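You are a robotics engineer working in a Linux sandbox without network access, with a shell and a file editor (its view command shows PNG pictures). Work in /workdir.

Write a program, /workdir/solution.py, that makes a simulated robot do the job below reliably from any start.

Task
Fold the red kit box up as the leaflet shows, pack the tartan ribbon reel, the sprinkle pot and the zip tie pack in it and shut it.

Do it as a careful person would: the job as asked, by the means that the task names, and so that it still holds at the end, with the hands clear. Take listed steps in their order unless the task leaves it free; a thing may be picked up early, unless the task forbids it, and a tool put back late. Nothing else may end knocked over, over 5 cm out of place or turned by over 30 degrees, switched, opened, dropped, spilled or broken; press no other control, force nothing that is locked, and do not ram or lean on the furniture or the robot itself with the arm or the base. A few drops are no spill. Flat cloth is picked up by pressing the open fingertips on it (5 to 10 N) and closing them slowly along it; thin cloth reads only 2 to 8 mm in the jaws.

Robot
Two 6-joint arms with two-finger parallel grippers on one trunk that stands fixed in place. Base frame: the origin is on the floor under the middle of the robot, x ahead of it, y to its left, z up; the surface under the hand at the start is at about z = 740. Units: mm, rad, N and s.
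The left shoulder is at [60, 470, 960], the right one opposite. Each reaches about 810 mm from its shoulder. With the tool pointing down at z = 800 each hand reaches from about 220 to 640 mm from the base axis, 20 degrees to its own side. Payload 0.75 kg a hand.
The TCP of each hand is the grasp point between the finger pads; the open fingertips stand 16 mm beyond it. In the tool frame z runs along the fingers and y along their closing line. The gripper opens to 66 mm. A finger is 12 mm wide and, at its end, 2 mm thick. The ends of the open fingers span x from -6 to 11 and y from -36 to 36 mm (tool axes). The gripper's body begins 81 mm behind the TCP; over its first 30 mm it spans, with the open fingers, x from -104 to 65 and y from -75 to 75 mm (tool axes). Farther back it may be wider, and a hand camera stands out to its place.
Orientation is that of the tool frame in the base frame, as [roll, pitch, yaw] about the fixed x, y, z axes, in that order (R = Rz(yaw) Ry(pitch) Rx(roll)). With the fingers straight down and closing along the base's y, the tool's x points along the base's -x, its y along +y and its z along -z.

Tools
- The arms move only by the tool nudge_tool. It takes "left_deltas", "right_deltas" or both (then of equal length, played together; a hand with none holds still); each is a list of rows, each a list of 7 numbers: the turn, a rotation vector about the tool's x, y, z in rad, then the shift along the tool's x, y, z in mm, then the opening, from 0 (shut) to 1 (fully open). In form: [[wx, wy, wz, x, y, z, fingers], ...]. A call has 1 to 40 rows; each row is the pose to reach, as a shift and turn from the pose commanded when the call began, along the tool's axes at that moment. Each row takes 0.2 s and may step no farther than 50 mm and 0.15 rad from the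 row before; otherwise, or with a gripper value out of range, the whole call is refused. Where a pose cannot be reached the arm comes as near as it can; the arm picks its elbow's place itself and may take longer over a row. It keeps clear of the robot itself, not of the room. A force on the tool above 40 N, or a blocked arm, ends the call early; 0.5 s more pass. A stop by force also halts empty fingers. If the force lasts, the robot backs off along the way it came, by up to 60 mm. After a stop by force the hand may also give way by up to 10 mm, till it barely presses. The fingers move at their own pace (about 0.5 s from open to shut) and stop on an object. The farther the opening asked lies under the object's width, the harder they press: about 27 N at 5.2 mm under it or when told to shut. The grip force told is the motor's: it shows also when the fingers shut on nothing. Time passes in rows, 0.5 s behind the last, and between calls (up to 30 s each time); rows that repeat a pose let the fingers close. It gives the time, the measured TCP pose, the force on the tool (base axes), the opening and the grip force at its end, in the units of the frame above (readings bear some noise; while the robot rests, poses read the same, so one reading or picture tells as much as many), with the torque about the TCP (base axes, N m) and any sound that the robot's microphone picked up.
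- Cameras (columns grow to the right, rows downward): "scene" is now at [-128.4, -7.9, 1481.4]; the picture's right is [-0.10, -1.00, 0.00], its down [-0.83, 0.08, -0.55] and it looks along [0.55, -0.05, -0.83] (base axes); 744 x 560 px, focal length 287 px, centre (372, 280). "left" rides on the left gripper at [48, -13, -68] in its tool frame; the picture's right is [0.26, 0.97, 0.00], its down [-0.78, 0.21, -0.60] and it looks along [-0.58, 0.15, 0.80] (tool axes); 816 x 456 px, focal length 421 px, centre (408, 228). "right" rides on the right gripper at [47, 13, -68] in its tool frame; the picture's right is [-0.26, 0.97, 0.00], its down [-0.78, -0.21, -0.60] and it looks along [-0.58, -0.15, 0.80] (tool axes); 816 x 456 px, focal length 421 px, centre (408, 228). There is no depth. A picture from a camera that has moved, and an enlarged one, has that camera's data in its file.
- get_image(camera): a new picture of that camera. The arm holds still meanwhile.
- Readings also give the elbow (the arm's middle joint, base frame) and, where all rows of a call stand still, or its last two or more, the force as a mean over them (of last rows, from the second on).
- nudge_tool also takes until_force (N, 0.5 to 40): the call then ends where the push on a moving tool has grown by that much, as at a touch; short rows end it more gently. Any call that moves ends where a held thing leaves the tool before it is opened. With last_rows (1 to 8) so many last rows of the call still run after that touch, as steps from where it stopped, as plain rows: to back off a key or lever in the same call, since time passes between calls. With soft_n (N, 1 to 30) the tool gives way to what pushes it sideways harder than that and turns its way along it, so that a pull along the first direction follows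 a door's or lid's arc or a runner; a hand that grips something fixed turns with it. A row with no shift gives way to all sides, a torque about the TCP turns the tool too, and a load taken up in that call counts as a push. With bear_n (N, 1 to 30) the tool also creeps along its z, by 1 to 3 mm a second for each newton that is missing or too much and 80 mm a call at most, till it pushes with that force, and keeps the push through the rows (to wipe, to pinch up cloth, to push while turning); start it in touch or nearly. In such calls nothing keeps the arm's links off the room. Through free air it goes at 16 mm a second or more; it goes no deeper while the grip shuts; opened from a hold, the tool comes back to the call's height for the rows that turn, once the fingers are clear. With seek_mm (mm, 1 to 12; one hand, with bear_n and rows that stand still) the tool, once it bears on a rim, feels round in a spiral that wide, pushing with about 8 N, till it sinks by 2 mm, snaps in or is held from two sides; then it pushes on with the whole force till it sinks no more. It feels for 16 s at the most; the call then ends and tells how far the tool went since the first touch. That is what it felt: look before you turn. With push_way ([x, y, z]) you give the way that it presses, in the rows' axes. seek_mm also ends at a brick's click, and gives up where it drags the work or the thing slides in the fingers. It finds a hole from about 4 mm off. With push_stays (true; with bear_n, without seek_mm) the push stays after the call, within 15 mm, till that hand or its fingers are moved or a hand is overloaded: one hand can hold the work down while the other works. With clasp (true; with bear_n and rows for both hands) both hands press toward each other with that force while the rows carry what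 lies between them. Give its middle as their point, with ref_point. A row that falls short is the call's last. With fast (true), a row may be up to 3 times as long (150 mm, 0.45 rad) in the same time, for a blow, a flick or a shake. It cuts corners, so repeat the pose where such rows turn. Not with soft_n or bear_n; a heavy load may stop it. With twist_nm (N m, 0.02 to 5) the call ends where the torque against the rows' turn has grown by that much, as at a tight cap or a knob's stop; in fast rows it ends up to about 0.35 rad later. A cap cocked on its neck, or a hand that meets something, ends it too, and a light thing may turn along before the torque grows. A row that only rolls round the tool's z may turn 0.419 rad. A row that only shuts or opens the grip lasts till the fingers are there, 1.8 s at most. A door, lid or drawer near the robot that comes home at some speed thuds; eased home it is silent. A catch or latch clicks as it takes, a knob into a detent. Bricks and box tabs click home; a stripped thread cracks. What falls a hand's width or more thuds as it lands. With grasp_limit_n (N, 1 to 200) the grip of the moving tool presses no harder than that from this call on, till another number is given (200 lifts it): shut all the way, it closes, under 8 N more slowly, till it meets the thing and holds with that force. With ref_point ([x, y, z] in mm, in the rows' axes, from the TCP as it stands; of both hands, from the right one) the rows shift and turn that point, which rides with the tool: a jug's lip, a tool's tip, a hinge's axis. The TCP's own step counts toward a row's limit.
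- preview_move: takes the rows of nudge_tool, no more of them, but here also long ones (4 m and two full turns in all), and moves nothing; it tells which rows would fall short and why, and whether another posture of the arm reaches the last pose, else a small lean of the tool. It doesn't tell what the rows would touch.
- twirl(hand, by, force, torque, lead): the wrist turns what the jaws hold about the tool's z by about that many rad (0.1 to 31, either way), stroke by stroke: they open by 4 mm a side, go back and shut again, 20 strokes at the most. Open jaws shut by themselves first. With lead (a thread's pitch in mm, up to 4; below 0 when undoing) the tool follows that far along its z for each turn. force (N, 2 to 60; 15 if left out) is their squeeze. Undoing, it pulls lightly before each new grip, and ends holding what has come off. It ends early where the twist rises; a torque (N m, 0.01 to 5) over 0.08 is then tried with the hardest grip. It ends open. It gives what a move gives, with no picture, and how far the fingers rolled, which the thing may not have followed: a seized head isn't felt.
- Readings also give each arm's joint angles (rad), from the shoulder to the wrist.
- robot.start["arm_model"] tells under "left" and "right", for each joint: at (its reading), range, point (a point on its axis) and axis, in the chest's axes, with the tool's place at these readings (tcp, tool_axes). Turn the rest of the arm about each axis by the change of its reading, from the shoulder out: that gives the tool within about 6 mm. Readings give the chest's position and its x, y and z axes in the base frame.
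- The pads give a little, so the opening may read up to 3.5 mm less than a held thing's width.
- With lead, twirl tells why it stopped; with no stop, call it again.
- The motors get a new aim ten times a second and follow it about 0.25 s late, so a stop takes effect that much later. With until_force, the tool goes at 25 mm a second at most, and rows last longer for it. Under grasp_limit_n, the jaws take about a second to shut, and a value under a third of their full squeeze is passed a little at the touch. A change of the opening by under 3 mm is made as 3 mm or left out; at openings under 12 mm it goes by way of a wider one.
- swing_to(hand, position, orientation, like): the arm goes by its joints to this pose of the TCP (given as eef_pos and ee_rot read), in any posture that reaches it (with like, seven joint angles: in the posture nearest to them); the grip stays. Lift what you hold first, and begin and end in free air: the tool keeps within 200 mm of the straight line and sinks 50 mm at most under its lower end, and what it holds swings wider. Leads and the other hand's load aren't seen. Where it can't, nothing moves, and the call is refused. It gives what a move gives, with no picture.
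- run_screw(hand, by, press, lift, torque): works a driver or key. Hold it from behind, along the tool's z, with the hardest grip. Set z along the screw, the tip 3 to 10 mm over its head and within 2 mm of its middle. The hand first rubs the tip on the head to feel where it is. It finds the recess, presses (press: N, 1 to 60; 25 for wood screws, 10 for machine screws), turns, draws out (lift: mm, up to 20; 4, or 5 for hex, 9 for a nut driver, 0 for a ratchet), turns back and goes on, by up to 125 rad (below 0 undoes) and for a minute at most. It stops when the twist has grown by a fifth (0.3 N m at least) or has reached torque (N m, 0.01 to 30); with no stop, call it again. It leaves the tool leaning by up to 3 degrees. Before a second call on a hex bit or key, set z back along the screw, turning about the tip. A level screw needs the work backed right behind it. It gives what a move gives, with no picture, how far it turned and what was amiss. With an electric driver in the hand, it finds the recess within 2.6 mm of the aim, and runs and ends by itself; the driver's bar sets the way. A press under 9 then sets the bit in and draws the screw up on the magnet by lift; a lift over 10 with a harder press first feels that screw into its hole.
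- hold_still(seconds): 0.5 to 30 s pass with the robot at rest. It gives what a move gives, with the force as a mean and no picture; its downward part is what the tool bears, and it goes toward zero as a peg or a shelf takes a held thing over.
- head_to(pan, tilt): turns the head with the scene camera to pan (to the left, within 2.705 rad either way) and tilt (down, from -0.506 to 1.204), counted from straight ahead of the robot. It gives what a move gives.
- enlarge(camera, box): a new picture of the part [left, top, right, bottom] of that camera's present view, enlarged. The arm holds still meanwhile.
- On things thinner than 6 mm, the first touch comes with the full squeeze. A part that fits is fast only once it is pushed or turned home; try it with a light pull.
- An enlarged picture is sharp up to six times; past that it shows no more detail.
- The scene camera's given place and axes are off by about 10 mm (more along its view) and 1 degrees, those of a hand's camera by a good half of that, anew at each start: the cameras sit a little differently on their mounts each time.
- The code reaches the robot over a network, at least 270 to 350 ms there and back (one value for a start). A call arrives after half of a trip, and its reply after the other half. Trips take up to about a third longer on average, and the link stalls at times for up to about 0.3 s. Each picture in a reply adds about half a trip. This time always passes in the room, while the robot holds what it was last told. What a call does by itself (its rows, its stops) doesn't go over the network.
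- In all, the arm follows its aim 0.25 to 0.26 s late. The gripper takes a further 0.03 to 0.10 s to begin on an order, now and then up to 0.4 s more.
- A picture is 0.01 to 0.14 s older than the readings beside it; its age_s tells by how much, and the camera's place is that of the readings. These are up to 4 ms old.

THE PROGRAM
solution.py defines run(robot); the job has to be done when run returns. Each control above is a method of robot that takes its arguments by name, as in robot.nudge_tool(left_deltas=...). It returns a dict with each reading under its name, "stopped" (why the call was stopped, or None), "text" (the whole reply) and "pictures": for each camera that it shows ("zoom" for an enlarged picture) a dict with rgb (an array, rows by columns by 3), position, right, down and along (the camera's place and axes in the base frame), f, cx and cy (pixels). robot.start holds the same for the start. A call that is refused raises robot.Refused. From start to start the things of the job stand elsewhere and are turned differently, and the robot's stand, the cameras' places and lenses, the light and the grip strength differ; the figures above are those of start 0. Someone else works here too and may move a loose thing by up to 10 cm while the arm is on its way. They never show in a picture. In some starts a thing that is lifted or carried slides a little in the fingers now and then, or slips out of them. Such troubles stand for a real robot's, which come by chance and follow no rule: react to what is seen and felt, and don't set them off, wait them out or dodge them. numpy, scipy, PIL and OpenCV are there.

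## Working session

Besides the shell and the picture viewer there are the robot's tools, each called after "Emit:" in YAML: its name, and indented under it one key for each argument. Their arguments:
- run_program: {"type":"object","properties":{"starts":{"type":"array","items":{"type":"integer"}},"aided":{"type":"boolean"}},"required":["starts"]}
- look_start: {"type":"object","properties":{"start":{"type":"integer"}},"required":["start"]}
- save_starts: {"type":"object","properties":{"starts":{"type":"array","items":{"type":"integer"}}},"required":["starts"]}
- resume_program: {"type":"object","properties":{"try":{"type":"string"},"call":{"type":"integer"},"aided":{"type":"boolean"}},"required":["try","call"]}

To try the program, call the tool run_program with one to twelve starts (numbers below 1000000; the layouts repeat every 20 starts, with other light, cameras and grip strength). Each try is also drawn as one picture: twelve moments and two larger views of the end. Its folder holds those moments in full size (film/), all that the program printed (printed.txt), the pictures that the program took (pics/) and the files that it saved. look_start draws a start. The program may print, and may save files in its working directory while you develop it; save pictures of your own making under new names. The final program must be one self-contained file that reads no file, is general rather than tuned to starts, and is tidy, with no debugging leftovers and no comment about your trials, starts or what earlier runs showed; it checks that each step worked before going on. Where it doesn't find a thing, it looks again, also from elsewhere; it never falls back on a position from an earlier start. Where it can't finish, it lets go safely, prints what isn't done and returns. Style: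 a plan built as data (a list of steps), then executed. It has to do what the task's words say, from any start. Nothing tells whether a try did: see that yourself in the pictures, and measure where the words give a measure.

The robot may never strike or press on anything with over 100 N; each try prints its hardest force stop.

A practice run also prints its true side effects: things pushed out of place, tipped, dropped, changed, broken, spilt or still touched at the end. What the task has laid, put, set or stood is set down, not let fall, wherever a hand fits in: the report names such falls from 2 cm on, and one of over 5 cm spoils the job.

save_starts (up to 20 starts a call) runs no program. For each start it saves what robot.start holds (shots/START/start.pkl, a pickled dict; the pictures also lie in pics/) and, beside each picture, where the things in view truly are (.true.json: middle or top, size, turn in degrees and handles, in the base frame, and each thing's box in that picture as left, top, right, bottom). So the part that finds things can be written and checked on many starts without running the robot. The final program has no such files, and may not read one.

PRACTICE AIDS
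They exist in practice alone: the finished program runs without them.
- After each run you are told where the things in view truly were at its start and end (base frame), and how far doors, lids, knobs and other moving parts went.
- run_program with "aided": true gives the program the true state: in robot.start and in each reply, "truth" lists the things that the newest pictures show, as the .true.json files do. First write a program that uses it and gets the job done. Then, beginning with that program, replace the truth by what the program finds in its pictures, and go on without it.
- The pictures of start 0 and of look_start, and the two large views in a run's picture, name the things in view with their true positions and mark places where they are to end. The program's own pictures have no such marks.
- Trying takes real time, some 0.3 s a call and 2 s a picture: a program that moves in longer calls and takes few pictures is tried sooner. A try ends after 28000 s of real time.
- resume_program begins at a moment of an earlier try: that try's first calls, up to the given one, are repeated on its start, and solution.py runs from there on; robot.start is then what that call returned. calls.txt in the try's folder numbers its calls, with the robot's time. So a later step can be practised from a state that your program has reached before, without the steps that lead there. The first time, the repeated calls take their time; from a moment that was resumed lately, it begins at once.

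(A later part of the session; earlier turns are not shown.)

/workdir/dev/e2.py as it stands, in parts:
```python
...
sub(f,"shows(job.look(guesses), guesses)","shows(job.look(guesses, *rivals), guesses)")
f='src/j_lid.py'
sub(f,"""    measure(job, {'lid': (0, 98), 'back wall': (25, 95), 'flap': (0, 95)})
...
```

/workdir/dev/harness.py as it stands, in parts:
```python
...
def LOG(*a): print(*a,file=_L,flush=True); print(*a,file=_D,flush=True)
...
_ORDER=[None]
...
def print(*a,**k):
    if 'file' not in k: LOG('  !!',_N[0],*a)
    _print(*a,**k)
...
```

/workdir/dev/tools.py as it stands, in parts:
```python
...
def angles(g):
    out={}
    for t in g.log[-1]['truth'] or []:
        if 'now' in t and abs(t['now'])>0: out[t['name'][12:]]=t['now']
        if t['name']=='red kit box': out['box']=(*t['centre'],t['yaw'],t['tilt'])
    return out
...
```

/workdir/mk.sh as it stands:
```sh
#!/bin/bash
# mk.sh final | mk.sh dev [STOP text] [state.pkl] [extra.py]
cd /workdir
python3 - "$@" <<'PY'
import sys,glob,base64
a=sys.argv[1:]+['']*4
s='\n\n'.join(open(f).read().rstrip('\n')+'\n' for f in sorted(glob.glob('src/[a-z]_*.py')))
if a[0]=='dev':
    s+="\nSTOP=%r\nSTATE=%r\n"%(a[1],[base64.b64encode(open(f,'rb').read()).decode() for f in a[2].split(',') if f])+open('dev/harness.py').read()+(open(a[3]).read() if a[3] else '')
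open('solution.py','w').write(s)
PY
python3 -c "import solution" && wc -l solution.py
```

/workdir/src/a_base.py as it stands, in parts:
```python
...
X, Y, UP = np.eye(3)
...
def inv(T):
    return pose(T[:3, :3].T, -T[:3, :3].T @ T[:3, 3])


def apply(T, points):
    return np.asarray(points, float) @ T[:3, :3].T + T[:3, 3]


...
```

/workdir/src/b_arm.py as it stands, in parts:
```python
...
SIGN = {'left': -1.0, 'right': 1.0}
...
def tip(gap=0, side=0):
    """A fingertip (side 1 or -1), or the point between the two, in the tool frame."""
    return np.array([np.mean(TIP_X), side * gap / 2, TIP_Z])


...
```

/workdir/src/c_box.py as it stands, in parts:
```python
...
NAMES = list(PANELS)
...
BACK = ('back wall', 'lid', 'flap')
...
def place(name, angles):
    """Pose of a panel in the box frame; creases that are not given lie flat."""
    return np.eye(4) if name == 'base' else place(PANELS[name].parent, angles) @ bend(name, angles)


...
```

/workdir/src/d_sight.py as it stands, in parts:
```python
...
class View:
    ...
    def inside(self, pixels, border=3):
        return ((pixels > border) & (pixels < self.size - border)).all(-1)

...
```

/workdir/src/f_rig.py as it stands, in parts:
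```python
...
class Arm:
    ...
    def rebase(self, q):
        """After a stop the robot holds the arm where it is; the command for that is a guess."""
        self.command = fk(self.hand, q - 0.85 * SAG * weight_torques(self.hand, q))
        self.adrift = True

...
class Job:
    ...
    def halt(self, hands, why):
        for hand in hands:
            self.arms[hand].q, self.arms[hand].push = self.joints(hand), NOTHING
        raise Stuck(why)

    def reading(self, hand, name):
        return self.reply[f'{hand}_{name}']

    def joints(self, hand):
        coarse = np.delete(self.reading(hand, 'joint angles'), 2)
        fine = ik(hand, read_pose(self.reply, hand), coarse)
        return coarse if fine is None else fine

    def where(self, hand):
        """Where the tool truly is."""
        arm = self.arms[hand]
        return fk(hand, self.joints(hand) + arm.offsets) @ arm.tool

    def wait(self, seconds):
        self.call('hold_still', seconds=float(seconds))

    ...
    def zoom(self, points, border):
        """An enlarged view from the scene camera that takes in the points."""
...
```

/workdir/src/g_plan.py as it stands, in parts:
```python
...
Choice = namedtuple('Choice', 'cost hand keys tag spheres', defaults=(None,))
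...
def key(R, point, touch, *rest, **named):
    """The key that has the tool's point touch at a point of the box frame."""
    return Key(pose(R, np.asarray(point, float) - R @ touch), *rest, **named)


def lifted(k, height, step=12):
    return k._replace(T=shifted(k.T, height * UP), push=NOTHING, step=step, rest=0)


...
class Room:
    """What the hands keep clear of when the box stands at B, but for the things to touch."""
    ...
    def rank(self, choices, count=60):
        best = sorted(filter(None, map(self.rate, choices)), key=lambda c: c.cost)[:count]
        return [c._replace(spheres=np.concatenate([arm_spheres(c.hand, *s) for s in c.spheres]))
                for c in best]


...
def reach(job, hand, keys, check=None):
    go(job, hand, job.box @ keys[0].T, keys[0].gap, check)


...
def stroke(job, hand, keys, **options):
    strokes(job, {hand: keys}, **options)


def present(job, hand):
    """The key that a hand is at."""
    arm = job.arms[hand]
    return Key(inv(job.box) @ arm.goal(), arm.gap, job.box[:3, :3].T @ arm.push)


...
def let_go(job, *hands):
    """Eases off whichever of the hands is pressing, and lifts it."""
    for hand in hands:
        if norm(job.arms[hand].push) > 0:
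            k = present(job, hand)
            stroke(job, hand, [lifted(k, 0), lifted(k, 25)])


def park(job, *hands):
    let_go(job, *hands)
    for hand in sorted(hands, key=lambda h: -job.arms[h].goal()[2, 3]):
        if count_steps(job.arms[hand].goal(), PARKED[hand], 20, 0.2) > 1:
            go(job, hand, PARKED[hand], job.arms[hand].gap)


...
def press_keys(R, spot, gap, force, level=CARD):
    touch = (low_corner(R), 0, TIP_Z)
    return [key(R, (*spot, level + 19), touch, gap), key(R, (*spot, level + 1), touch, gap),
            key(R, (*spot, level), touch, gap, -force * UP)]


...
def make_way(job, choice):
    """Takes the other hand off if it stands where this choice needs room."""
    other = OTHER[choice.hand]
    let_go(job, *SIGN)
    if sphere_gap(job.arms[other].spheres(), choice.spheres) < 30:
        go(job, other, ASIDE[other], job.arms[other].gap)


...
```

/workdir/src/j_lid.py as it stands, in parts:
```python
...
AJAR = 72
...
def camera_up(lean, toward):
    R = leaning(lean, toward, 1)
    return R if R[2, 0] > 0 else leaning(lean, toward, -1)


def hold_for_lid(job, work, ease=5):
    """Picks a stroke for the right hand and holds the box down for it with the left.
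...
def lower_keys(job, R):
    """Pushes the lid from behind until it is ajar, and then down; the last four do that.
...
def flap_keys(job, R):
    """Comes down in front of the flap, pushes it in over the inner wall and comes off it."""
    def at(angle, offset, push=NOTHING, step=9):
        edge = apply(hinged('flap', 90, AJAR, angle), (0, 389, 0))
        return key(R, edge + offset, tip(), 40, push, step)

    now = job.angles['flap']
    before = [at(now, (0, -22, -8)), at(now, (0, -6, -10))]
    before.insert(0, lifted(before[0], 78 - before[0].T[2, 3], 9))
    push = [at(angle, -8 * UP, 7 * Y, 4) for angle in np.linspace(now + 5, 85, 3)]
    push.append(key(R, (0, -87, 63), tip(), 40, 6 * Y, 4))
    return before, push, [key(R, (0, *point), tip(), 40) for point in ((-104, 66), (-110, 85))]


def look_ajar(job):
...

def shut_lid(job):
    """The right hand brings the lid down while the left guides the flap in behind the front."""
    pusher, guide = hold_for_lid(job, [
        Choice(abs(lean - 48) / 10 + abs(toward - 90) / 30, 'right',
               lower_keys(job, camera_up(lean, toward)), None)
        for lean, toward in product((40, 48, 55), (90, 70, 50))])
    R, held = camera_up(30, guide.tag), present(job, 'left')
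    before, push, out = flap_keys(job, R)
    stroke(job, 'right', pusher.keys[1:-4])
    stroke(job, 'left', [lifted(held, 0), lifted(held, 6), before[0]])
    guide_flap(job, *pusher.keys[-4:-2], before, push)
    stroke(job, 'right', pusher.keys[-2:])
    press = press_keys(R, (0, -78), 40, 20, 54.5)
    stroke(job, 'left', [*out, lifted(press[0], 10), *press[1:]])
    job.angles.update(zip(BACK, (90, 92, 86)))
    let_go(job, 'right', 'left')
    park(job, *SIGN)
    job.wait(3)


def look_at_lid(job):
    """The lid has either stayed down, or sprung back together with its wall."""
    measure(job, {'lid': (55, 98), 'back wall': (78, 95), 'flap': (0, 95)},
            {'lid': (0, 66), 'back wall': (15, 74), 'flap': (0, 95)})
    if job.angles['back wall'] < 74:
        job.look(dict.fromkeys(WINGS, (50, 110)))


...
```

```bash
cd /workdir && cat dev/mkstate.py; cat dev/x_lowlid.py; cat dev/x_press.py; ls runs/149_start179 runs/149_start179/film; cat > solution.py <<'E'
def run(robot):
    print(robot.start['text'][:1500])
E
```

```text
# mkstate.py RUN N : state at picture call N, from the last state before it
import sys,pickle,glob,re
run,n=sys.argv[1],int(sys.argv[2]); d='/workdir/runs/'+run
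m=max(k for k in (int(re.findall(r'_(\d+)\.pkl',f)[-1]) for f in glob.glob(d+'/state_*.pkl')) if k<n)
st=pickle.load(open(d+'/state_%d.pkl'%m,'rb')); sh=[s for s in pickle.load(open(d+'/shots.pkl','rb')) if s['n']==n][0]
st.update(N=n,arms=sh['arms'],box=sh['box'],angles=sh['angles'],reply={**sh['reply'],'text':''})
pickle.dump(st,open('/workdir/dev/state_%s_%d.pkl'%(run,n),'wb')); print('dev/state_%s_%d.pkl'%(run,n))
_la=look_ajar; _K=[0]
def look_ajar(job):
    lid,out=_la(job); _K[0]+=1
    if job.reply['t']<1150 and job.arms['left'].push.any(): _K[0]=99
    return (lid-6 if _K[0]<90 and job.reply['t']<1150 else lid),out

def _show(job,tag):
    job.zoom(apply(job.box,[(-110,-160,0),(110,-160,60),(-110,-40,60),(110,-40,0)]),4); A=_TR['A']
    tab=apply(rolled([A[n] for n in ROLL]),(50,-210.5,1.5))
    LOG('  T',_N[0],tag,' '.join('%.1f'%A[n] for n in ROLL),'ears %.0f %.0f'%(A['left front ear'],A['right front ear']),'tab %.1f %.1f'%tuple(tab[1:]),'tip',apply(inv(job.box)@job.where('left'),tip()).round(1)[1:],'F',(job.box[:3,:3].T@job.reading('left','wrist_force')).round(0)[1:],'gap',job.reading('left','opening'),'grip',job.reading('left','grasp_force'))
def EXTRA(job):
    work=[Choice((lean/10)**2,'left',press_keys(leaning(lean,-90,flip),(0,-96.5),30,14,54),(lean,flip)) for lean,flip in product((0,12,24),(1,-1))]
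    w=Room(job,job.box,FRONT).rank(work)[0]; LOG(w.tag); keys=w.keys
    reach(job,'left',keys); stroke(job,'left',keys[1:2]); _show(job,'on')
    for f in (14,20,26):
        stroke(job,'left',[keys[2]._replace(push=-f*UP,rest=3)]); _show(job,f)
    for py in (-8,8,-8,0):
        stroke(job,'left',[keys[2]._replace(push=-26*UP+py*Y,rest=3)]); _show(job,'y%d'%py)
    for px in (-8,8,0):
        stroke(job,'left',[keys[2]._replace(push=-26*UP+px*X,rest=3)]); _show(job,'x%d'%px)
    stroke(job,'left',[keys[0]]); _show(job,'off')
    for dy in (3,6):
        ks=[k._replace(T=shifted(k.T,dy*Y)) for k in keys]
        stroke(job,'left',ks[:2]+[ks[2]._replace(push=-24*UP,rest=3)]); _show(job,'dy%d'%dy); stroke(job,'left',[ks[0]])
    raise _Enough()
runs/149_start179:
calls.txt
film
film.png
pics
printed.txt
solution.py

runs/149_start179/film:
00_0s.png
01_35s.png
02_88s.png
03_133s.png
04_191s.png
05_311s.png
06_448s.png
07_703s.png
08_830s.png
09_974s.png
10_1203s.png
11_1341s.png
```

Emit:
resume_program:
  try: "149_start179"
  call: 437

```text
start 179: the program ran to its end; ended at 1187 s after 0 calls; force stops 1, the hardest at 43 N; side effects: kit box lid is still touched; picture: runs/150_start179/film.png
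truly, at the start (base frame, mm): red kit box middle [439.0, -287.0, 741.0], turned 179.0 degrees; tartan ribbon reel middle [375.0, 73.0, 756.0], turned -87.0 degrees; red kit box inside top [439.0, -289.0, 743.0], turned 179.0 degrees; sprinkle pot middle [460.0, 77.0, 757.0], turned -87.0 degrees; zip tie pack middle [544.0, 81.0, 754.0], turned -87.0 degrees; trims tray middle [465.0, 77.0, 746.0], turned -87.0 degrees; red kit box back wall middle [436.0, -414.0, 741.0], turned to -0.0 degrees (shut 90.0, open 0.0); red kit box right side middle [317.0, -284.0, 741.0], turned to 0.0 degrees (shut 90.0, open 0.0); red kit box right back ear middle [314.0, -411.0, 741.0], turned to 0.0 degrees (shut 90.0, open 0.0); red kit box inner wall middle [444.0, -103.0, 741.0], turned to 0.0 degrees (shut 90.0, open 0.0); red kit box left side middle [561.0, -290.0, 741.0], turned to 0.0 degrees (shut 90.0, open 0.0); red kit box front wall middle [442.0, -160.0, 741.0], turned to -0.0 degrees (shut 90.0, open 0.0); red kit box wall top middle [443.0, -131.0, 741.0], turned to -0.0 degrees (shut 90.0, open 0.0); red kit box right front ear middle [320.0, -156.0, 741.0], turned to -0.0 degrees (shut 90.0, open 0.0); red kit box left back ear middle [558.0, -417.0, 741.0], turned to 0.0 degrees (shut 90.0, open 0.0); leaflet middle [707.0, -277.0, 873.0], turned -90.0 degrees
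truly, at the end (base frame, mm): red kit box middle [314.0, -120.0, 741.0], turned -176.0 degrees; tartan ribbon reel middle [349.0, -151.0, 755.0], turned -163.0 degrees; sprinkle pot middle [345.0, -84.0, 756.0], turned -137.0 degrees; zip tie pack middle [273.0, -138.0, 753.0], turned -86.0 degrees; red kit box lid flap middle [308.0, -31.0, 814.0], turned to 89.7 degrees (shut 90.0, open 0.0); red kit box lid middle [314.0, -129.0, 814.0], turned to 79.9 degrees (shut 90.0, open 0.0); red kit box wall top middle [307.0, -21.0, 792.0], turned to 91.6 degrees (shut 90.0, open 0.0); red kit box back wall middle [320.0, -222.0, 767.0], turned to 87.3 degrees (shut 90.0, open 0.0); red kit box front wall middle [307.0, -18.0, 767.0], turned to 89.4 degrees (shut 90.0, open 0.0); red kit box inner wall middle [308.0, -25.0, 767.0], turned to 87.6 degrees (shut 90.0, open 0.0); red kit box left lid wing middle [405.0, -116.0, 795.0], turned to 92.1 degrees (shut 90.0, open 0.0); red kit box right lid wing middle [223.0, -127.0, 795.0], turned to 93.0 degrees (shut 90.0, open 0.0); red kit box left side middle [409.0, -114.0, 767.0], turned to 90.9 degrees (shut 90.0, open 0.0); red kit box right side middle [217.0, -126.0, 767.0], turned to 90.2 degrees (shut 90.0, open 0.0); trims tray middle [467.0, 74.0, 746.0], turned -86.0 degrees; towel middle [530.0, 283.0, 761.0], its own corners [[664.0, 297.0, 742.0], [591.0, 345.0, 741.0], [395.0, 219.0, 763.0], [521.0, 298.0, 783.0]], 21% lying open
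truly, parts that move: red kit box back wall turns from 90 (shut) to 0 (open) degrees: -0 at the start, -0.3 to 90.6 on the way, 87.3 at the end; red kit box right side turns from 90 (shut) to 0 (open) degrees: 0 at the start, 0 to 160.1 on the way, 90.2 at the end; red kit box right back ear turns from 90 (shut) to 0 (open) degrees: 0 at the start, -71.9 to 108.2 on the way, 90 at the end; red kit box inner wall turns from 90 (shut) to 0 (open) degrees: 0 at the start, 0 to 103.5 on the way, 87.6 at the end; red kit box left side turns from 90 (shut) to 0 (open) degrees: 0 at the start, 0 to 162.2 on the way, 90.9 at the end; red kit box front wall turns from 90 (shut) to 0 (open) degrees: -0 at the start, -0 to 90.5 on the way, 89.4 at the end; red kit box wall top turns from 90 (shut) to 0 (open) degrees: -0 at the start, -0.1 to 97.4 on the way, 91.6 at the end; red kit box right front ear turns from 90 (shut) to 0 (open) degrees: -0 at the start, -71.5 to 120.1 on the way, 89.6 at the end
t: 1186.8
left_eef_pos: [306.9, -3.6, 849.0]
left_ee_rot: [3.105, -0.521, -1.588]
left_wrist_force: [6.1, -9.7, -5.1]
left_torque: [-0.15, -0.16, 0.19]
left_opening: 66.0
left_grasp_force: 0.0
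left_joint angles: [0.972, 0.532, 0.0, 1.627, 0.562, 0.641, 2.117]
left_elbow: [175.0, 302.1, 1188.0]
right_eef_pos: [333.1, -183.4, 824.6]
right_ee_rot: [3.119, -0.888, 1.593]
right_wrist_force: [1.1, 0.2, 0.6]
right_torque: [0.01, -0.02, 0.02]
right_opening: 0.0
right_grasp_force: 0.4
right_joint angles: [0.45, 0.375, 0.0, 2.293, 1.597, 0.771, 0.607]
right_elbow: [208.9, -397.9, 1217.0]
left joints allow a turn about the tool's z of: [5.061, -0.873]
chest position: [0.0, -0.1, 959.9]
chest axes: [[1.0, 0.0, 0.0], [0.0, 1.0, 0.0], [0.0, 0.0, 1.0]]
head pan, tilt: [0.049, 0.979]
stops so far: 1, the hardest at 43 N
```

Emit:
resume_program:
  try: "149_start179"
  call: 436

```text
start 179: the program ran to its end; ended at 1184 s after 0 calls; force stops 1, the hardest at 43 N; side effects: kit box roll is still touched; kit box lid is still touched; kit box flap is still touched; picture: runs/151_start179/film.png
truly, at the start (base frame, mm): red kit box middle [439.0, -287.0, 741.0], turned 179.0 degrees; tartan ribbon reel middle [375.0, 73.0, 756.0], turned -87.0 degrees; red kit box inside top [439.0, -289.0, 743.0], turned 179.0 degrees; sprinkle pot middle [460.0, 77.0, 757.0], turned -87.0 degrees; zip tie pack middle [544.0, 81.0, 754.0], turned -87.0 degrees; trims tray middle [465.0, 77.0, 746.0], turned -87.0 degrees; red kit box back wall middle [436.0, -414.0, 741.0], turned to -0.0 degrees (shut 90.0, open 0.0); red kit box right side middle [317.0, -284.0, 741.0], turned to 0.0 degrees (shut 90.0, open 0.0); red kit box right back ear middle [314.0, -411.0, 741.0], turned to 0.0 degrees (shut 90.0, open 0.0); red kit box inner wall middle [444.0, -103.0, 741.0], turned to 0.0 degrees (shut 90.0, open 0.0); red kit box left side middle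 [561.0, -290.0, 741.0], turned to 0.0 degrees (shut 90.0, open 0.0); red kit box front wall middle [442.0, -160.0, 741.0], turned to -0.0 degrees (shut 90.0, open 0.0); red kit box wall top middle [443.0, -131.0, 741.0], turned to -0.0 degrees (shut 90.0, open 0.0); red kit box right front ear middle [320.0, -156.0, 741.0], turned to -0.0 degrees (shut 90.0, open 0.0); red kit box left back ear middle [558.0, -417.0, 741.0], turned to 0.0 degrees (shut 90.0, open 0.0); leaflet middle [707.0, -277.0, 873.0], turned -90.0 degrees
truly, at the end (base frame, mm): red kit box middle [313.0, -121.0, 741.0], turned -176.0 degrees; tartan ribbon reel middle [349.0, -152.0, 755.0], turned -162.0 degrees; sprinkle pot middle [345.0, -85.0, 756.0], turned -137.0 degrees; zip tie pack middle [273.0, -140.0, 753.0], turned -86.0 degrees; red kit box wall top middle [307.0, -23.0, 792.0], turned to 91.6 degrees (shut 90.0, open 0.0); red kit box inner wall middle [307.0, -26.0, 767.0], turned to 87.6 degrees (shut 90.0, open 0.0); red kit box front wall middle [307.0, -19.0, 767.0], turned to 89.4 degrees (shut 90.0, open 0.0); red kit box lid middle [314.0, -129.0, 814.0], turned to 77.5 degrees (shut 90.0, open 0.0); red kit box back wall middle [320.0, -222.0, 767.0], turned to 89.7 degrees (shut 90.0, open 0.0); red kit box left lid wing middle [404.0, -115.0, 795.0], turned to 92.1 degrees (shut 90.0, open 0.0); red kit box right lid wing middle [223.0, -127.0, 795.0], turned to 93.0 degrees (shut 90.0, open 0.0); red kit box left side middle [409.0, -114.0, 767.0], turned to 90.9 degrees (shut 90.0, open 0.0); red kit box right side middle [217.0, -128.0, 767.0], turned to 90.2 degrees (shut 90.0, open 0.0); trims tray middle [467.0, 74.0, 746.0], turned -86.0 degrees; towel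 middle [530.0, 283.0, 761.0], its own corners [[664.0, 297.0, 742.0], [591.0, 345.0, 741.0], [395.0, 219.0, 763.0], [521.0, 298.0, 783.0]], 21% lying open; leaflet middle [707.0, -277.0, 873.0], turned -90.0 degrees
truly, parts that move: red kit box back wall turns from 90 (shut) to 0 (open) degrees: -0 at the start, -0.3 to 90.6 on the way, 89.7 at the end; red kit box right side turns from 90 (shut) to 0 (open) degrees: 0 at the start, 0 to 160.1 on the way, 90.2 at the end; red kit box right back ear turns from 90 (shut) to 0 (open) degrees: 0 at the start, -71.9 to 108.2 on the way, 90.2 at the end; red kit box inner wall turns from 90 (shut) to 0 (open) degrees: 0 at the start, 0 to 103.5 on the way, 87.6 at the end; red kit box left side turns from 90 (shut) to 0 (open) degrees: 0 at the start, 0 to 162.2 on the way, 90.9 at the end; red kit box front wall turns from 90 (shut) to 0 (open) degrees: -0 at the start, -0 to 90.5 on the way, 89.4 at the end; red kit box wall top turns from 90 (shut) to 0 (open) degrees: -0 at the start, -0.1 to 97.4 on the way, 91.6 at the end; red kit box right front ear turns from 90 (shut) to 0 (open) degrees: -0 at the start, -71.5 to 120.1 on the way, 89.6 at the end
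t: 1184.1
left_eef_pos: [305.3, -25.5, 812.2]
left_ee_rot: [3.109, -0.527, -1.59]
left_wrist_force: [1.9, -1.9, 0.0]
left_torque: [0.07, -0.05, 0.06]
left_opening: 40.0
left_grasp_force: 0.0
left_joint angles: [1.0, 0.648, 0.0, 1.56, 0.593, 0.583, 2.098]
left_elbow: [184.0, 278.1, 1163.0]
right_eef_pos: [332.9, -183.1, 824.5]
right_ee_rot: [3.119, -0.888, 1.593]
right_wrist_force: [0.7, 0.1, 1.2]
right_torque: [-0.02, -0.03, -0.03]
right_opening: 0.3
right_grasp_force: 0.1
right_joint angles: [0.45, 0.375, 0.0, 2.293, 1.597, 0.771, 0.607]
right_elbow: [208.9, -397.9, 1217.0]
right joints allow a turn about the tool's z of: [2.443, -3.665]
chest position: [0.0, -0.1, 959.9]
chest axes: [[1.0, 0.0, 0.0], [0.0, 1.0, 0.0], [0.0, 0.0, 1.0]]
head pan, tilt: [0.049, 0.979]
stops so far: 1, the hardest at 43 N
stopped in row 10 (right hand): the force on the tool passed its limit at 43 N (the readings are from after the stop); the commanded pose is now the measured one
```

```bash
cd /workdir && cat dev/sub.py && python3 - <<'PY'
import re
p='src/j_lid.py'; s=open(p).read()
old=s[s.index('def shut_lid(job):'):s.index('def look_at_lid(job):')]
new='''def home_keys(R, height):
    """Comes down on the front of a lid that stands this high over the box, and presses it in."""
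    above, on, down = press_keys(R, (0, -78), 40, 20, 54.5)
    return [lifted(above, height), lifted(on, height), on._replace(push=-8 * UP, step=4), down]


def bring_lid_down(job):
    """The right hand brings the lid down while the left guides the flap in behind the front."""
    pusher, guide = hold_for_lid(job, [
        Choice(abs(lean - 48) / 10 + abs(toward - 90) / 30, 'right',
               lower_keys(job, camera_up(lean, toward)), None)
        for lean, toward in product((40, 48, 55), (90, 70, 50))])
    R, held = camera_up(30, guide.tag), present(job, 'left')
    before, push, out = flap_keys(job, R)
    stroke(job, 'right', pusher.keys[1:-4])
    stroke(job, 'left', [lifted(held, 0), lifted(held, 6), before[0]])
    guide_flap(job, *pusher.keys[-4:-2], before, push)
    stroke(job, 'right', pusher.keys[-2:-1])
    strokes(job, {'right': pusher.keys[-1:], 'left': out[:1]})
    stroke(job, 'left', out[1:] + home_keys(R, 10))


def press_lid_home(job):
    """Finishes a lid that has stayed ajar with its flap inside."""
    height = apply(place('lid', job.angles), (0, 344, 0))[2] - 50
    work = [Choice(abs(lean - 30) / 10 + abs(toward + 90) / 20, 'left',
                   home_keys(camera_up(lean, toward), height), None)
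            for lean, toward in product((20, 30, 40), (-90, -70, -110))]
    for choice in Room(job, job.box, NAMES).rank(work, 1):
        make_way(job, choice)
        reach(job, 'left', choice.keys, job.check_box)
        stroke(job, 'left', choice.keys[1:])


def shut_lid(job):
    ajar = job.angles['back wall'] > 74 and job.angles['lid'] > AJAR
    (press_lid_home if ajar else bring_lid_down)(job)
    job.angles.update(zip(BACK, (90, 92, 86)))
    let_go(job, 'right', 'left')
    park(job, *SIGN)
    job.wait(3)


'''
s=s.replace(old,new)
old2="    return before, push, [key(R, (0, *point), tip(), 40) for point in ((-104, 66), (-110, 85))]\n"
new2="""    return before, push, [key(R, (0, *point), tip(), 40)
                          for point in ((-92, 64), (-104, 66), (-110, 85))]
"""
assert old2 in s
s=s.replace(old2,new2)
open(p,'w').write(s)
PY
cat > dev/x_ajar.py <<'E'

_strokes=strokes; _J=[0]
def _peek(job,tag):
    job.zoom(apply(job.box,[(-110,-160,0),(110,-160,60),(-110,100,60),(110,100,0)]),4); A=_TR['A']
    LOG('  T',_N[0],tag,' '.join('%.1f'%A[n] for n in BACK),'tipL',apply(inv(job.box)@job.where('left'),tip()).round(1),'FL',(job.box[:3,:3].T@job.reading('left','wrist_force')).round(0),'FR',(job.box[:3,:3].T@job.reading('right','wrist_force')).round(0))
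_gf=guide_flap
def guide_flap(job,*a):
    _gf(job,*a); _peek(job,'guided'); _J[0]+=1; _W[0]=3
_W=[0]
def strokes(job,keys,**k):
    _strokes(job,keys,**k)
    if _W[0]:
        _W[0]-=1; _peek(job,'after %s'%list(keys))
        if _J[0]==1 and _W[0]==1+int(abs(_ORDER[0][0,3])//10)%2:
            _W[0]=0
            for hand, arm in job.arms.items(): arm.rebase(job.joints(hand))
            job.halt(SIGN,'injected')
E
./mk.sh dev "" "" dev/x_ajar.py
```

```text
def sub(f,a,b,n=1):
    f='/workdir/'+f; s=open(f).read(); assert a in s,(f,a); open(f,'w').write(s.replace(a,b) if n==0 else s.replace(a,b,n))
def cut(f,a,b,new):
    f='/workdir/'+f; s=open(f).read(); i=s.index(a); j=s.index(b,i) if b else len(s); open(f,'w').write(s[:i]+new+s[j:])
2570 solution.py
```

Emit:
run_program:
  starts: [179,172,168,162,165,171]
  aided: true

```text
start 179: the program ran to its end; ended at 1307 s after 485 calls; force stops 0; side effects: none; picture: runs/152_start179/film.png
truly, at the start (base frame, mm): red kit box middle [439.0, -287.0, 741.0], turned 179.0 degrees; tartan ribbon reel middle [375.0, 73.0, 756.0], turned -87.0 degrees; red kit box inside top [439.0, -289.0, 743.0], turned 179.0 degrees; sprinkle pot middle [460.0, 77.0, 757.0], turned -87.0 degrees; zip tie pack middle [544.0, 81.0, 754.0], turned -87.0 degrees; trims tray middle [465.0, 77.0, 746.0], turned -87.0 degrees; red kit box back wall middle [436.0, -414.0, 741.0], turned to -0.0 degrees (shut 90.0, open 0.0); red kit box right side middle [317.0, -284.0, 741.0], turned to 0.0 degrees (shut 90.0, open 0.0); red kit box right back ear middle [314.0, -411.0, 741.0], turned to 0.0 degrees (shut 90.0, open 0.0); red kit box inner wall middle [444.0, -103.0, 741.0], turned to 0.0 degrees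 (shut 90.0, open 0.0); red kit box left side middle [561.0, -290.0, 741.0], turned to 0.0 degrees (shut 90.0, open 0.0); red kit box front wall middle [442.0, -160.0, 741.0], turned to -0.0 degrees (shut 90.0, open 0.0); red kit box wall top middle [443.0, -131.0, 741.0], turned to -0.0 degrees (shut 90.0, open 0.0); red kit box right front ear middle [320.0, -156.0, 741.0], turned to -0.0 degrees (shut 90.0, open 0.0); red kit box left back ear middle [558.0, -417.0, 741.0], turned to 0.0 degrees (shut 90.0, open 0.0); leaflet middle [707.0, -277.0, 873.0], turned -90.0 degrees
truly, at the end (base frame, mm): zip tie pack middle [286.0, -133.0, 753.0], turned -87.0 degrees; towel middle [530.0, 283.0, 761.0], its own corners [[664.0, 297.0, 742.0], [591.0, 345.0, 741.0], [395.0, 219.0, 763.0], [521.0, 298.0, 783.0]], 21% lying open; red kit box back wall middle [336.0, -225.0, 767.0], turned to 87.7 degrees (shut 90.0, open 0.0); red t-shirt middle [574.0, -853.0, 772.0], its own corners (two of the hem, then the upper outer ends) [[570.0, -774.0, 741.0], [578.0, -846.0, 741.0], [476.0, -902.0, 741.0], [651.0, -798.0, 741.0]], the middle of its top edge [551.0, -937.0, 745.0], 21% lying open
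truly, parts that move: red kit box back wall turns from 90 (shut) to 0 (open) degrees: -0 at the start, -0.4 to 90.6 on the way, 87.7 at the end; red kit box right side turns from 90 (shut) to 0 (open) degrees: 0 at the start, 0 to 153 on the way, 90.1 at the end; red kit box right back ear turns from 90 (shut) to 0 (open) degrees: 0 at the start, -48.8 to 118.2 on the way, 89.5 at the end; red kit box inner wall turns from 90 (shut) to 0 (open) degrees: 0 at the start, -0.5 to 109.2 on the way, 86.9 at the end; red kit box left side turns from 90 (shut) to 0 (open) degrees: 0 at the start, 0 to 162.1 on the way, 90.1 at the end; red kit box front wall turns from 90 (shut) to 0 (open) degrees: -0 at the start, -0 to 90.5 on the way, 89.5 at the end; red kit box wall top turns from 90 (shut) to 0 (open) degrees: -0 at the start, -0.6 to 97.8 on the way, 92.3 at the end; red kit box right front ear turns from 90 (shut) to 0 (open) degrees: -0 at the start, -48.3 to 124.8 on the way, 89.6 at the end
Trying to shut the lid: injected.
After trying to shut the lid: the box cannot be made out.
Trying to shut the lid: the box is not to be seen.
After trying to shut the lid: the box cannot be made out.
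Trying to shut the lid: the box is not to be seen.
After trying to shut the lid: the box cannot be made out.
Trying to shut the lid: the box is not to be seen.
After trying to shut the lid: the box cannot be made out.
Trying to shut the lid: the box is not to be seen.
After trying to shut the lid: the box cannot be made out.
NOT DONE shut the lid

start 172: the program ran to its end; ended at 1135 s after 403 calls; force stops 0; side effects: none; picture: runs/152_start172/film.png
truly, at the start (base frame, mm): red kit box middle [331.0, -275.0, 741.0], turned 170.0 degrees; tartan ribbon reel middle [374.0, 95.0, 756.0], turned -92.0 degrees; red kit box inside top [330.0, -276.0, 743.0], turned 170.0 degrees; sprinkle pot middle [458.0, 92.0, 757.0], turned -92.0 degrees; zip tie pack middle [543.0, 89.0, 754.0], turned -92.0 degrees; red kit box front wall middle [352.0, -149.0, 741.0], turned to -0.0 degrees (shut 90.0, open 0.0); red kit box left side middle [451.0, -295.0, 741.0], turned to 0.0 degrees (shut 90.0, open 0.0); red kit box wall top middle [357.0, -121.0, 741.0], turned to -0.0 degrees (shut 90.0, open 0.0); red kit box right side middle [210.0, -254.0, 741.0], turned to -0.0 degrees (shut 90.0, open 0.0); red kit box left front ear middle [472.0, -169.0, 741.0], turned to -0.0 degrees (shut 90.0, open 0.0); red kit box inner wall middle [362.0, -93.0, 741.0], turned to 0.0 degrees (shut 90.0, open 0.0); red kit box back wall middle [310.0, -400.0, 741.0], turned to -0.0 degrees (shut 90.0, open 0.0); red kit box right front ear middle [232.0, -129.0, 741.0], turned to -0.0 degrees (shut 90.0, open 0.0); red kit box left back ear middle [430.0, -420.0, 741.0], turned to 0.0 degrees (shut 90.0, open 0.0); trims tray middle [463.0, 92.0, 746.0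], turned -92.0 degrees; red kit box lid middle [289.0, -520.0, 741.0], turned to 0.0 degrees (shut 90.0, open 0.0)
truly, at the end (base frame, mm): red kit box middle [328.0, -102.0, 741.0], turned -176.0 degrees; zip tie pack middle [284.0, -107.0, 753.0], turned -87.0 degrees; towel middle [480.0, 283.0, 761.0], its own corners [[614.0, 297.0, 742.0], [541.0, 345.0, 741.0], [345.0, 219.0, 763.0], [471.0, 298.0, 783.0]], 21% lying open; red t-shirt middle [524.0, -853.0, 772.0], its own corners (two of the hem, then the upper outer ends) [[520.0, -774.0, 741.0], [528.0, -846.0, 741.0], [426.0, -902.0, 741.0], [601.0, -798.0, 741.0]], the middle of its top edge [501.0, -937.0, 745.0], 21% lying open; red kit box back wall middle [335.0, -205.0, 767.0], turned to 87.7 degrees (shut 90.0, open 0.0); red kit box right back ear middle [266.0, -205.0, 767.0], turned to 89.5 degrees (shut 90.0, open 0.0); red kit box left back ear middle [402.0, -196.0, 767.0], turned to 89.5 degrees (shut 90.0, open 0.0)
truly, parts that move: red kit box front wall turns from 90 (shut) to 0 (open) degrees: -0 at the start, -0 to 90.3 on the way, 89.4 at the end; red kit box left side turns from 90 (shut) to 0 (open) degrees: 0 at the start, 0 to 162.7 on the way, 90.5 at the end; red kit box wall top turns from 90 (shut) to 0 (open) degrees: -0 at the start, -0.1 to 96.9 on the way, 89.3 at the end; red kit box right side turns from 90 (shut) to 0 (open) degrees: -0 at the start, -0 to 153.5 on the way, 90 at the end; red kit box left front ear turns from 90 (shut) to 0 (open) degrees: -0 at the start, -78.8 to 143 on the way, 89.6 at the end; red kit box inner wall turns from 90 (shut) to 0 (open) degrees: 0 at the start, 0 to 103.1 on the way, 89.9 at the end; red kit box back wall turns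 from 90 (shut) to 0 (open) degrees: -0 at the start, -0.1 to 90.5 on the way, 87.7 at the end; red kit box right front ear turns from 90 (shut) to 0 (open) degrees: -0 at the start, -49.9 to 139.3 on the way, 89.6 at the end
Trying to shut the lid: injected.

start 168: the program ran to its end; ended at 1244 s after 446 calls; force stops 0; side effects: none; picture: runs/152_start168/film.png
truly, at the start (base frame, mm): red kit box middle [328.0, -245.0, 741.0], turned -177.0 degrees; tartan ribbon reel middle [508.0, 108.0, 756.0], turned 100.0 degrees; red kit box inside top [328.0, -247.0, 743.0], turned -177.0 degrees; sprinkle pot middle [424.0, 93.0, 757.0], turned 100.0 degrees; zip tie pack middle [340.0, 78.0, 754.0], turned 100.0 degrees; red kit box left side middle [450.0, -238.0, 741.0], turned to 0.0 degrees (shut 90.0, open 0.0); red kit box left back ear middle [456.0, -365.0, 741.0], turned to 0.0 degrees (shut 90.0, open 0.0); trims tray middle [419.0, 92.0, 746.0], turned 100.0 degrees; red kit box back wall middle [335.0, -372.0, 741.0], turned to -0.0 degrees (shut 90.0, open 0.0); red kit box inner wall middle [317.0, -61.0, 741.0], turned to 0.0 degrees (shut 90.0, open 0.0); leaflet middle [652.0, -277.0, 873.0], turned -84.0 degrees; red kit box wall top middle [319.0, -89.0, 741.0], turned to -0.0 degrees (shut 90.0, open 0.0); red kit box left front ear middle [442.0, -111.0, 741.0], turned to -0.0 degrees (shut 90.0, open 0.0); red kit box front wall middle [321.0, -118.0, 741.0], turned to -0.0 degrees (shut 90.0, open 0.0); red kit box right side middle [206.0, -252.0, 741.0], turned to 0.0 degrees (shut 90.0, open 0.0); red kit box right back ear middle [213.0, -378.0, 741.0], turned to 0.0 degrees (shut 90.0, open 0.0)
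truly, at the end (base frame, mm): red kit box middle [331.0, -128.0, 741.0], turned -175.0 degrees; tartan ribbon reel middle [365.0, -159.0, 755.0], turned 139.0 degrees; zip tie pack middle [298.0, -131.0, 753.0], turned 94.0 degrees; red kit box wall top middle [322.0, -30.0, 793.0], turned to 89.0 degrees (shut 90.0, open 0.0); red kit box front wall middle [322.0, -27.0, 767.0], turned to 89.4 degrees (shut 90.0, open 0.0); red kit box lid flap middle [323.0, -39.0, 765.0], turned to 85.5 degrees (shut 90.0, open 0.0); red kit box right front ear middle [255.0, -36.0, 767.0], turned to 89.6 degrees (shut 90.0, open 0.0); red kit box lid middle [331.0, -135.0, 789.0], turned to 94.3 degrees (shut 90.0, open 0.0); red kit box right lid wing middle [241.0, -140.0, 769.0], turned to 92.9 degrees (shut 90.0, open 0.0); red kit box right side middle [235.0, -137.0, 767.0], turned to 89.9 degrees (shut 90.0, open 0.0); red kit box left lid wing middle [421.0, -125.0, 769.0], turned to 93.9 degrees (shut 90.0, open 0.0); red kit box left side middle [427.0, -120.0, 767.0], turned to 90.7 degrees (shut 90.0, open 0.0); red kit box back wall middle [340.0, -231.0, 767.0], turned to 87.7 degrees (shut 90.0, open 0.0); red kit box right back ear middle [272.0, -232.0, 767.0], turned to 89.5 degrees (shut 90.0, open 0.0); red kit box left back ear middle [407.0, -221.0, 767.0], turned to 89.5 degrees (shut 90.0, open 0.0); trims tray middle [420.0, 94.0, 746.0], turned 100.0 degrees
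truly, parts that move: red kit box left side turns from 90 (shut) to 0 (open) degrees: 0 at the start, 0 to 162.7 on the way, 90.7 at the end; red kit box left back ear turns from 90 (shut) to 0 (open) degrees: 0 at the start, -78.8 to 156.7 on the way, 89.5 at the end; red kit box back wall turns from 90 (shut) to 0 (open) degrees: -0 at the start, -0.1 to 90.5 on the way, 87.7 at the end; red kit box inner wall turns from 90 (shut) to 0 (open) degrees: 0 at the start, 0 to 100.7 on the way, 90.2 at the end; red kit box wall top turns from 90 (shut) to 0 (open) degrees: -0 at the start, -0.1 to 97.5 on the way, 89 at the end; red kit box left front ear turns from 90 (shut) to 0 (open) degrees: -0 at the start, -78.8 to 154.8 on the way, 89.6 at the end; red kit box front wall turns from 90 (shut) to 0 (open) degrees: -0 at the start, -0 to 90.5 on the way, 89.4 at the end; red kit box right side turns from 90 (shut) to 0 (open) degrees: 0 at the start, 0 to 153.8 on the way, 89.9 at the end
Trying to fold the left front ear: the hands find no postures for it.
Trying to shut the lid: injected.
Trying to shut the lid: the box is not to be seen.

start 162: the program ran to its end; ended at 1123 s after 382 calls; force stops 0; side effects: none; picture: runs/152_start162/film.png
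truly, at the start (base frame, mm): red kit box middle [318.0, -115.0, 741.0], turned -163.0 degrees; tartan ribbon reel middle [550.0, 256.0, 756.0], turned 93.0 degrees; red kit box inside top [319.0, -117.0, 743.0], turned -163.0 degrees; sprinkle pot middle [465.0, 251.0, 757.0], turned 93.0 degrees; zip tie pack middle [380.0, 246.0, 754.0], turned 93.0 degrees; red kit box front wall middle [282.0, 7.0, 741.0], turned to -0.0 degrees (shut 90.0, open 0.0); red kit box left side middle [435.0, -81.0, 741.0], turned to 0.0 degrees (shut 90.0, open 0.0); red kit box left front ear middle [399.0, 41.0, 741.0], turned to -0.0 degrees (shut 90.0, open 0.0); red kit box wall top middle [274.0, 34.0, 741.0], turned to -0.0 degrees (shut 90.0, open 0.0); red kit box inner wall middle [266.0, 62.0, 741.0], turned to 0.0 degrees (shut 90.0, open 0.0); red kit box right side middle [201.0, -150.0, 741.0], turned to 0.0 degrees (shut 90.0, open 0.0); red kit box back wall middle [355.0, -237.0, 741.0], turned to -0.0 degrees (shut 90.0, open 0.0); red kit box left back ear middle [471.0, -202.0, 741.0], turned to 0.0 degrees (shut 90.0, open 0.0); trims tray middle [460.0, 251.0, 746.0], turned 93.0 degrees; red kit box right back ear middle [237.0, -272.0, 741.0], turned to 0.0 degrees (shut 90.0, open 0.0); towel middle [430.0, 433.0, 761.0], its own corners [[564.0, 447.0, 742.0], [491.0, 495.0, 741.0], [295.0, 369.0, 763.0], [421.0, 448.0, 783.0]], 21% lying open
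truly, at the end (base frame, mm): red kit box middle [354.0, -73.0, 741.0], turned -174.0 degrees; tartan ribbon reel middle [383.0, -109.0, 755.0], turned 23.0 degrees; zip tie pack middle [309.0, -76.0, 753.0], turned 96.0 degrees; towel middle [430.0, 433.0, 761.0], its own corners [[564.0, 447.0, 742.0], [491.0, 495.0, 741.0], [295.0, 369.0, 763.0], [421.0, 448.0, 783.0]], 21% lying open; red t-shirt middle [474.0, -703.0, 772.0], its own corners (two of the hem, then the upper outer ends) [[470.0, -624.0, 741.0], [478.0, -696.0, 741.0], [376.0, -752.0, 741.0], [551.0, -648.0, 741.0]], the middle of its top edge [451.0, -787.0, 745.0], 21% lying open; trims tray middle [460.0, 251.0, 746.0], turned 93.0 degrees
truly, parts that move: red kit box front wall turns from 90 (shut) to 0 (open) degrees: -0 at the start, -0.1 to 89.7 on the way, 89.4 at the end; red kit box left side turns from 90 (shut) to 0 (open) degrees: 0 at the start, 0 to 161.9 on the way, 91.4 at the end; red kit box left front ear turns from 90 (shut) to 0 (open) degrees: -0 at the start, -77.5 to 114.3 on the way, 89.6 at the end; red kit box wall top turns from 90 (shut) to 0 (open) degrees: -0 at the start, -0.1 to 97.3 on the way, 88.9 at the end; red kit box inner wall turns from 90 (shut) to 0 (open) degrees: 0 at the start, 0 to 103.7 on the way, 90.3 at the end; red kit box right side turns from 90 (shut) to 0 (open) degrees: 0 at the start, 0 to 158.3 on the way, 90.3 at the end; red kit box back wall turns from 90 (shut) to 0 (open) degrees: -0 at the start, -0.2 to 90.6 on the way, 87.7 at the end; red kit box left back ear turns from 90 (shut) to 0 (open) degrees: 0 at the start, -77.3 to 135.8 on the way, 89.5 at the end
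Trying to shut the lid: injected.

start 165: the program ran to its end; ended at 1174 s after 408 calls; force stops 0; side effects: none; picture: runs/152_start165/film.png
truly, at the start (base frame, mm): red kit box middle [428.0, -118.0, 741.0], turned -174.0 degrees; tartan ribbon reel middle [328.0, 184.0, 756.0], turned -83.0 degrees; red kit box inside top [429.0, -120.0, 743.0], turned -174.0 degrees; sprinkle pot middle [412.0, 195.0, 757.0], turned -83.0 degrees; zip tie pack middle [497.0, 206.0, 754.0], turned -83.0 degrees; trims tray middle [417.0, 195.0, 746.0], turned -83.0 degrees; red kit box inner wall middle [409.0, 66.0, 741.0], turned to 0.0 degrees (shut 90.0, open 0.0); red kit box wall top middle [412.0, 37.0, 741.0], turned to -0.0 degrees (shut 90.0, open 0.0); red kit box right front ear middle [294.0, -4.0, 741.0], turned to -0.0 degrees (shut 90.0, open 0.0); red kit box front wall middle [415.0, 9.0, 741.0], turned to -0.0 degrees (shut 90.0, open 0.0); red kit box right side middle [307.0, -131.0, 741.0], turned to 0.0 degrees (shut 90.0, open 0.0); red kit box left front ear middle [536.0, 22.0, 741.0], turned to -0.0 degrees (shut 90.0, open 0.0); red kit box right back ear middle [320.0, -257.0, 741.0], turned to 0.0 degrees (shut 90.0, open 0.0); red kit box back wall middle [442.0, -245.0, 741.0], turned to -0.0 degrees (shut 90.0, open 0.0); towel middle [530.0, 383.0, 761.0], its own corners [[664.0, 397.0, 742.0], [591.0, 445.0, 741.0], [395.0, 319.0, 763.0], [521.0, 398.0, 783.0]], 21% lying open; red kit box left side middle [550.0, -105.0, 741.0], turned to 0.0 degrees (shut 90.0, open 0.0)
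truly, at the end (base frame, mm): red kit box middle [358.0, -86.0, 741.0], turned -177.0 degrees; tartan ribbon reel middle [392.0, -119.0, 755.0], turned -40.0 degrees; zip tie pack middle [318.0, -98.0, 753.0], turned -87.0 degrees; towel middle [530.0, 383.0, 761.0], its own corners [[664.0, 397.0, 742.0], [591.0, 445.0, 741.0], [395.0, 319.0, 763.0], [521.0, 398.0, 783.0]], 21% lying open; red t-shirt middle [574.0, -753.0, 772.0], its own corners (two of the hem, then the upper outer ends) [[570.0, -674.0, 741.0], [578.0, -746.0, 741.0], [476.0, -802.0, 741.0], [651.0, -698.0, 741.0]], the middle of its top edge [551.0, -837.0, 745.0], 21% lying open; trims tray middle [417.0, 195.0, 746.0], turned -83.0 degrees; red kit box back wall middle [363.0, -188.0, 767.0], turned to 87.7 degrees (shut 90.0, open 0.0)
truly, parts that move: red kit box inner wall turns from 90 (shut) to 0 (open) degrees: 0 at the start, -1.2 to 103.7 on the way, 90 at the end; red kit box wall top turns from 90 (shut) to 0 (open) degrees: -0 at the start, -0 to 96.9 on the way, 89.2 at the end; red kit box right front ear turns from 90 (shut) to 0 (open) degrees: -0 at the start, -61 to 142.2 on the way, 89.6 at the end; red kit box front wall turns from 90 (shut) to 0 (open) degrees: -0 at the start, -0 to 90.3 on the way, 89.4 at the end; red kit box right side turns from 90 (shut) to 0 (open) degrees: 0 at the start, 0 to 156.9 on the way, 90.2 at the end; red kit box left front ear turns from 90 (shut) to 0 (open) degrees: -0 at the start, -78.7 to 99.7 on the way, 89.6 at the end; red kit box right back ear turns from 90 (shut) to 0 (open) degrees: 0 at the start, -61.5 to 105.4 on the way, 89.5 at the end; red kit box back wall turns from 90 (shut) to 0 (open) degrees: -0 at the start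, -0.2 to 90.5 on the way, 87.7 at the end
Trying to shut the lid: injected.

start 171: the program ran to its end; ended at 1497 s after 541 calls; force stops 1, the hardest at 40 N; side effects: none; picture: runs/152_start171/film.png
truly, at the start (base frame, mm): red kit box middle [304.0, -124.0, 741.0], turned 161.0 degrees; tartan ribbon reel middle [292.0, 197.0, 756.0], turned -96.0 degrees; red kit box inside top [304.0, -126.0, 743.0], turned 161.0 degrees; sprinkle pot middle [376.0, 188.0, 757.0], turned -96.0 degrees; zip tie pack middle [461.0, 179.0, 754.0], turned -96.0 degrees; red kit box left side middle [420.0, -165.0, 741.0], turned to 0.0 degrees (shut 90.0, open 0.0); red kit box front wall middle [347.0, -4.0, 741.0], turned to -0.0 degrees (shut 90.0, open 0.0); trims tray middle [381.0, 188.0, 746.0], turned -96.0 degrees; red kit box back wall middle [262.0, -244.0, 741.0], turned to -0.0 degrees (shut 90.0, open 0.0); red kit box wall top middle [356.0, 23.0, 741.0], turned to -0.0 degrees (shut 90.0, open 0.0); red kit box right side middle [189.0, -83.0, 741.0], turned to 0.0 degrees (shut 90.0, open 0.0); red kit box left front ear middle [462.0, -44.0, 741.0], turned to -0.0 degrees (shut 90.0, open 0.0); red kit box inner wall middle [366.0, 50.0, 741.0], turned to 0.0 degrees (shut 90.0, open 0.0); red kit box left back ear middle [377.0, -284.0, 741.0], turned to 0.0 degrees (shut 90.0, open 0.0); red kit box right front ear middle [232.0, 37.0, 741.0], turned to -0.0 degrees (shut 90.0, open 0.0); leaflet middle [652.0, -163.0, 873.0], turned -93.0 degrees
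truly, at the end (base frame, mm): red kit box middle [365.0, -71.0, 741.0], turned -177.0 degrees; tartan ribbon reel middle [395.0, -105.0, 755.0], turned -47.0 degrees; zip tie pack middle [320.0, -78.0, 753.0], turned -87.0 degrees; towel middle [430.0, 383.0, 761.0], its own corners [[564.0, 397.0, 742.0], [491.0, 445.0, 741.0], [295.0, 319.0, 763.0], [421.0, 398.0, 783.0]], 21% lying open; red t-shirt middle [474.0, -753.0, 772.0], its own corners (two of the hem, then the upper outer ends) [[470.0, -674.0, 741.0], [478.0, -746.0, 741.0], [376.0, -802.0, 741.0], [551.0, -698.0, 741.0]], the middle of its top edge [451.0, -837.0, 745.0], 21% lying open; trims tray middle [381.0, 188.0, 746.0], turned -96.0 degrees
truly, parts that move: red kit box left side turns from 90 (shut) to 0 (open) degrees: 0 at the start, 0 to 162.6 on the way, 90.1 at the end; red kit box front wall turns from 90 (shut) to 0 (open) degrees: -0 at the start, -0 to 90.5 on the way, 89.4 at the end; red kit box back wall turns from 90 (shut) to 0 (open) degrees: -0 at the start, -0.3 to 90.5 on the way, 87.7 at the end; red kit box wall top turns from 90 (shut) to 0 (open) degrees: -0 at the start, -0.1 to 96.5 on the way, 89.6 at the end; red kit box right side turns from 90 (shut) to 0 (open) degrees: 0 at the start, 0 to 160.1 on the way, 90.1 at the end; red kit box left front ear turns from 90 (shut) to 0 (open) degrees: -0 at the start, -78.8 to 107.2 on the way, 89.6 at the end; red kit box inner wall turns from 90 (shut) to 0 (open) degrees: 0 at the start, -0.9 to 103.3 on the way, 89.6 at the end; red kit box left back ear turns from 90 (shut) to 0 (open) degrees: 0 at the start, -78.8 to 135.7 on the way, 89.5 at the end
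Trying to tuck the inner wall in: a hand was blocked.
Trying to shut the lid: injected.
After trying to shut the lid: the box cannot be made out.
Trying to shut the lid: the box is not to be seen.
After trying to shut the lid: the box cannot be made out.
Trying to shut the lid: the box is not to be seen.
After trying to shut the lid: the box cannot be made out.
Trying to shut the lid: the box is not to be seen.
After trying to shut the lid: the box cannot be made out.
Trying to shut the lid: the box is not to be seen.
After trying to shut the lid: the box cannot be made out.
NOT DONE shut the lid
```

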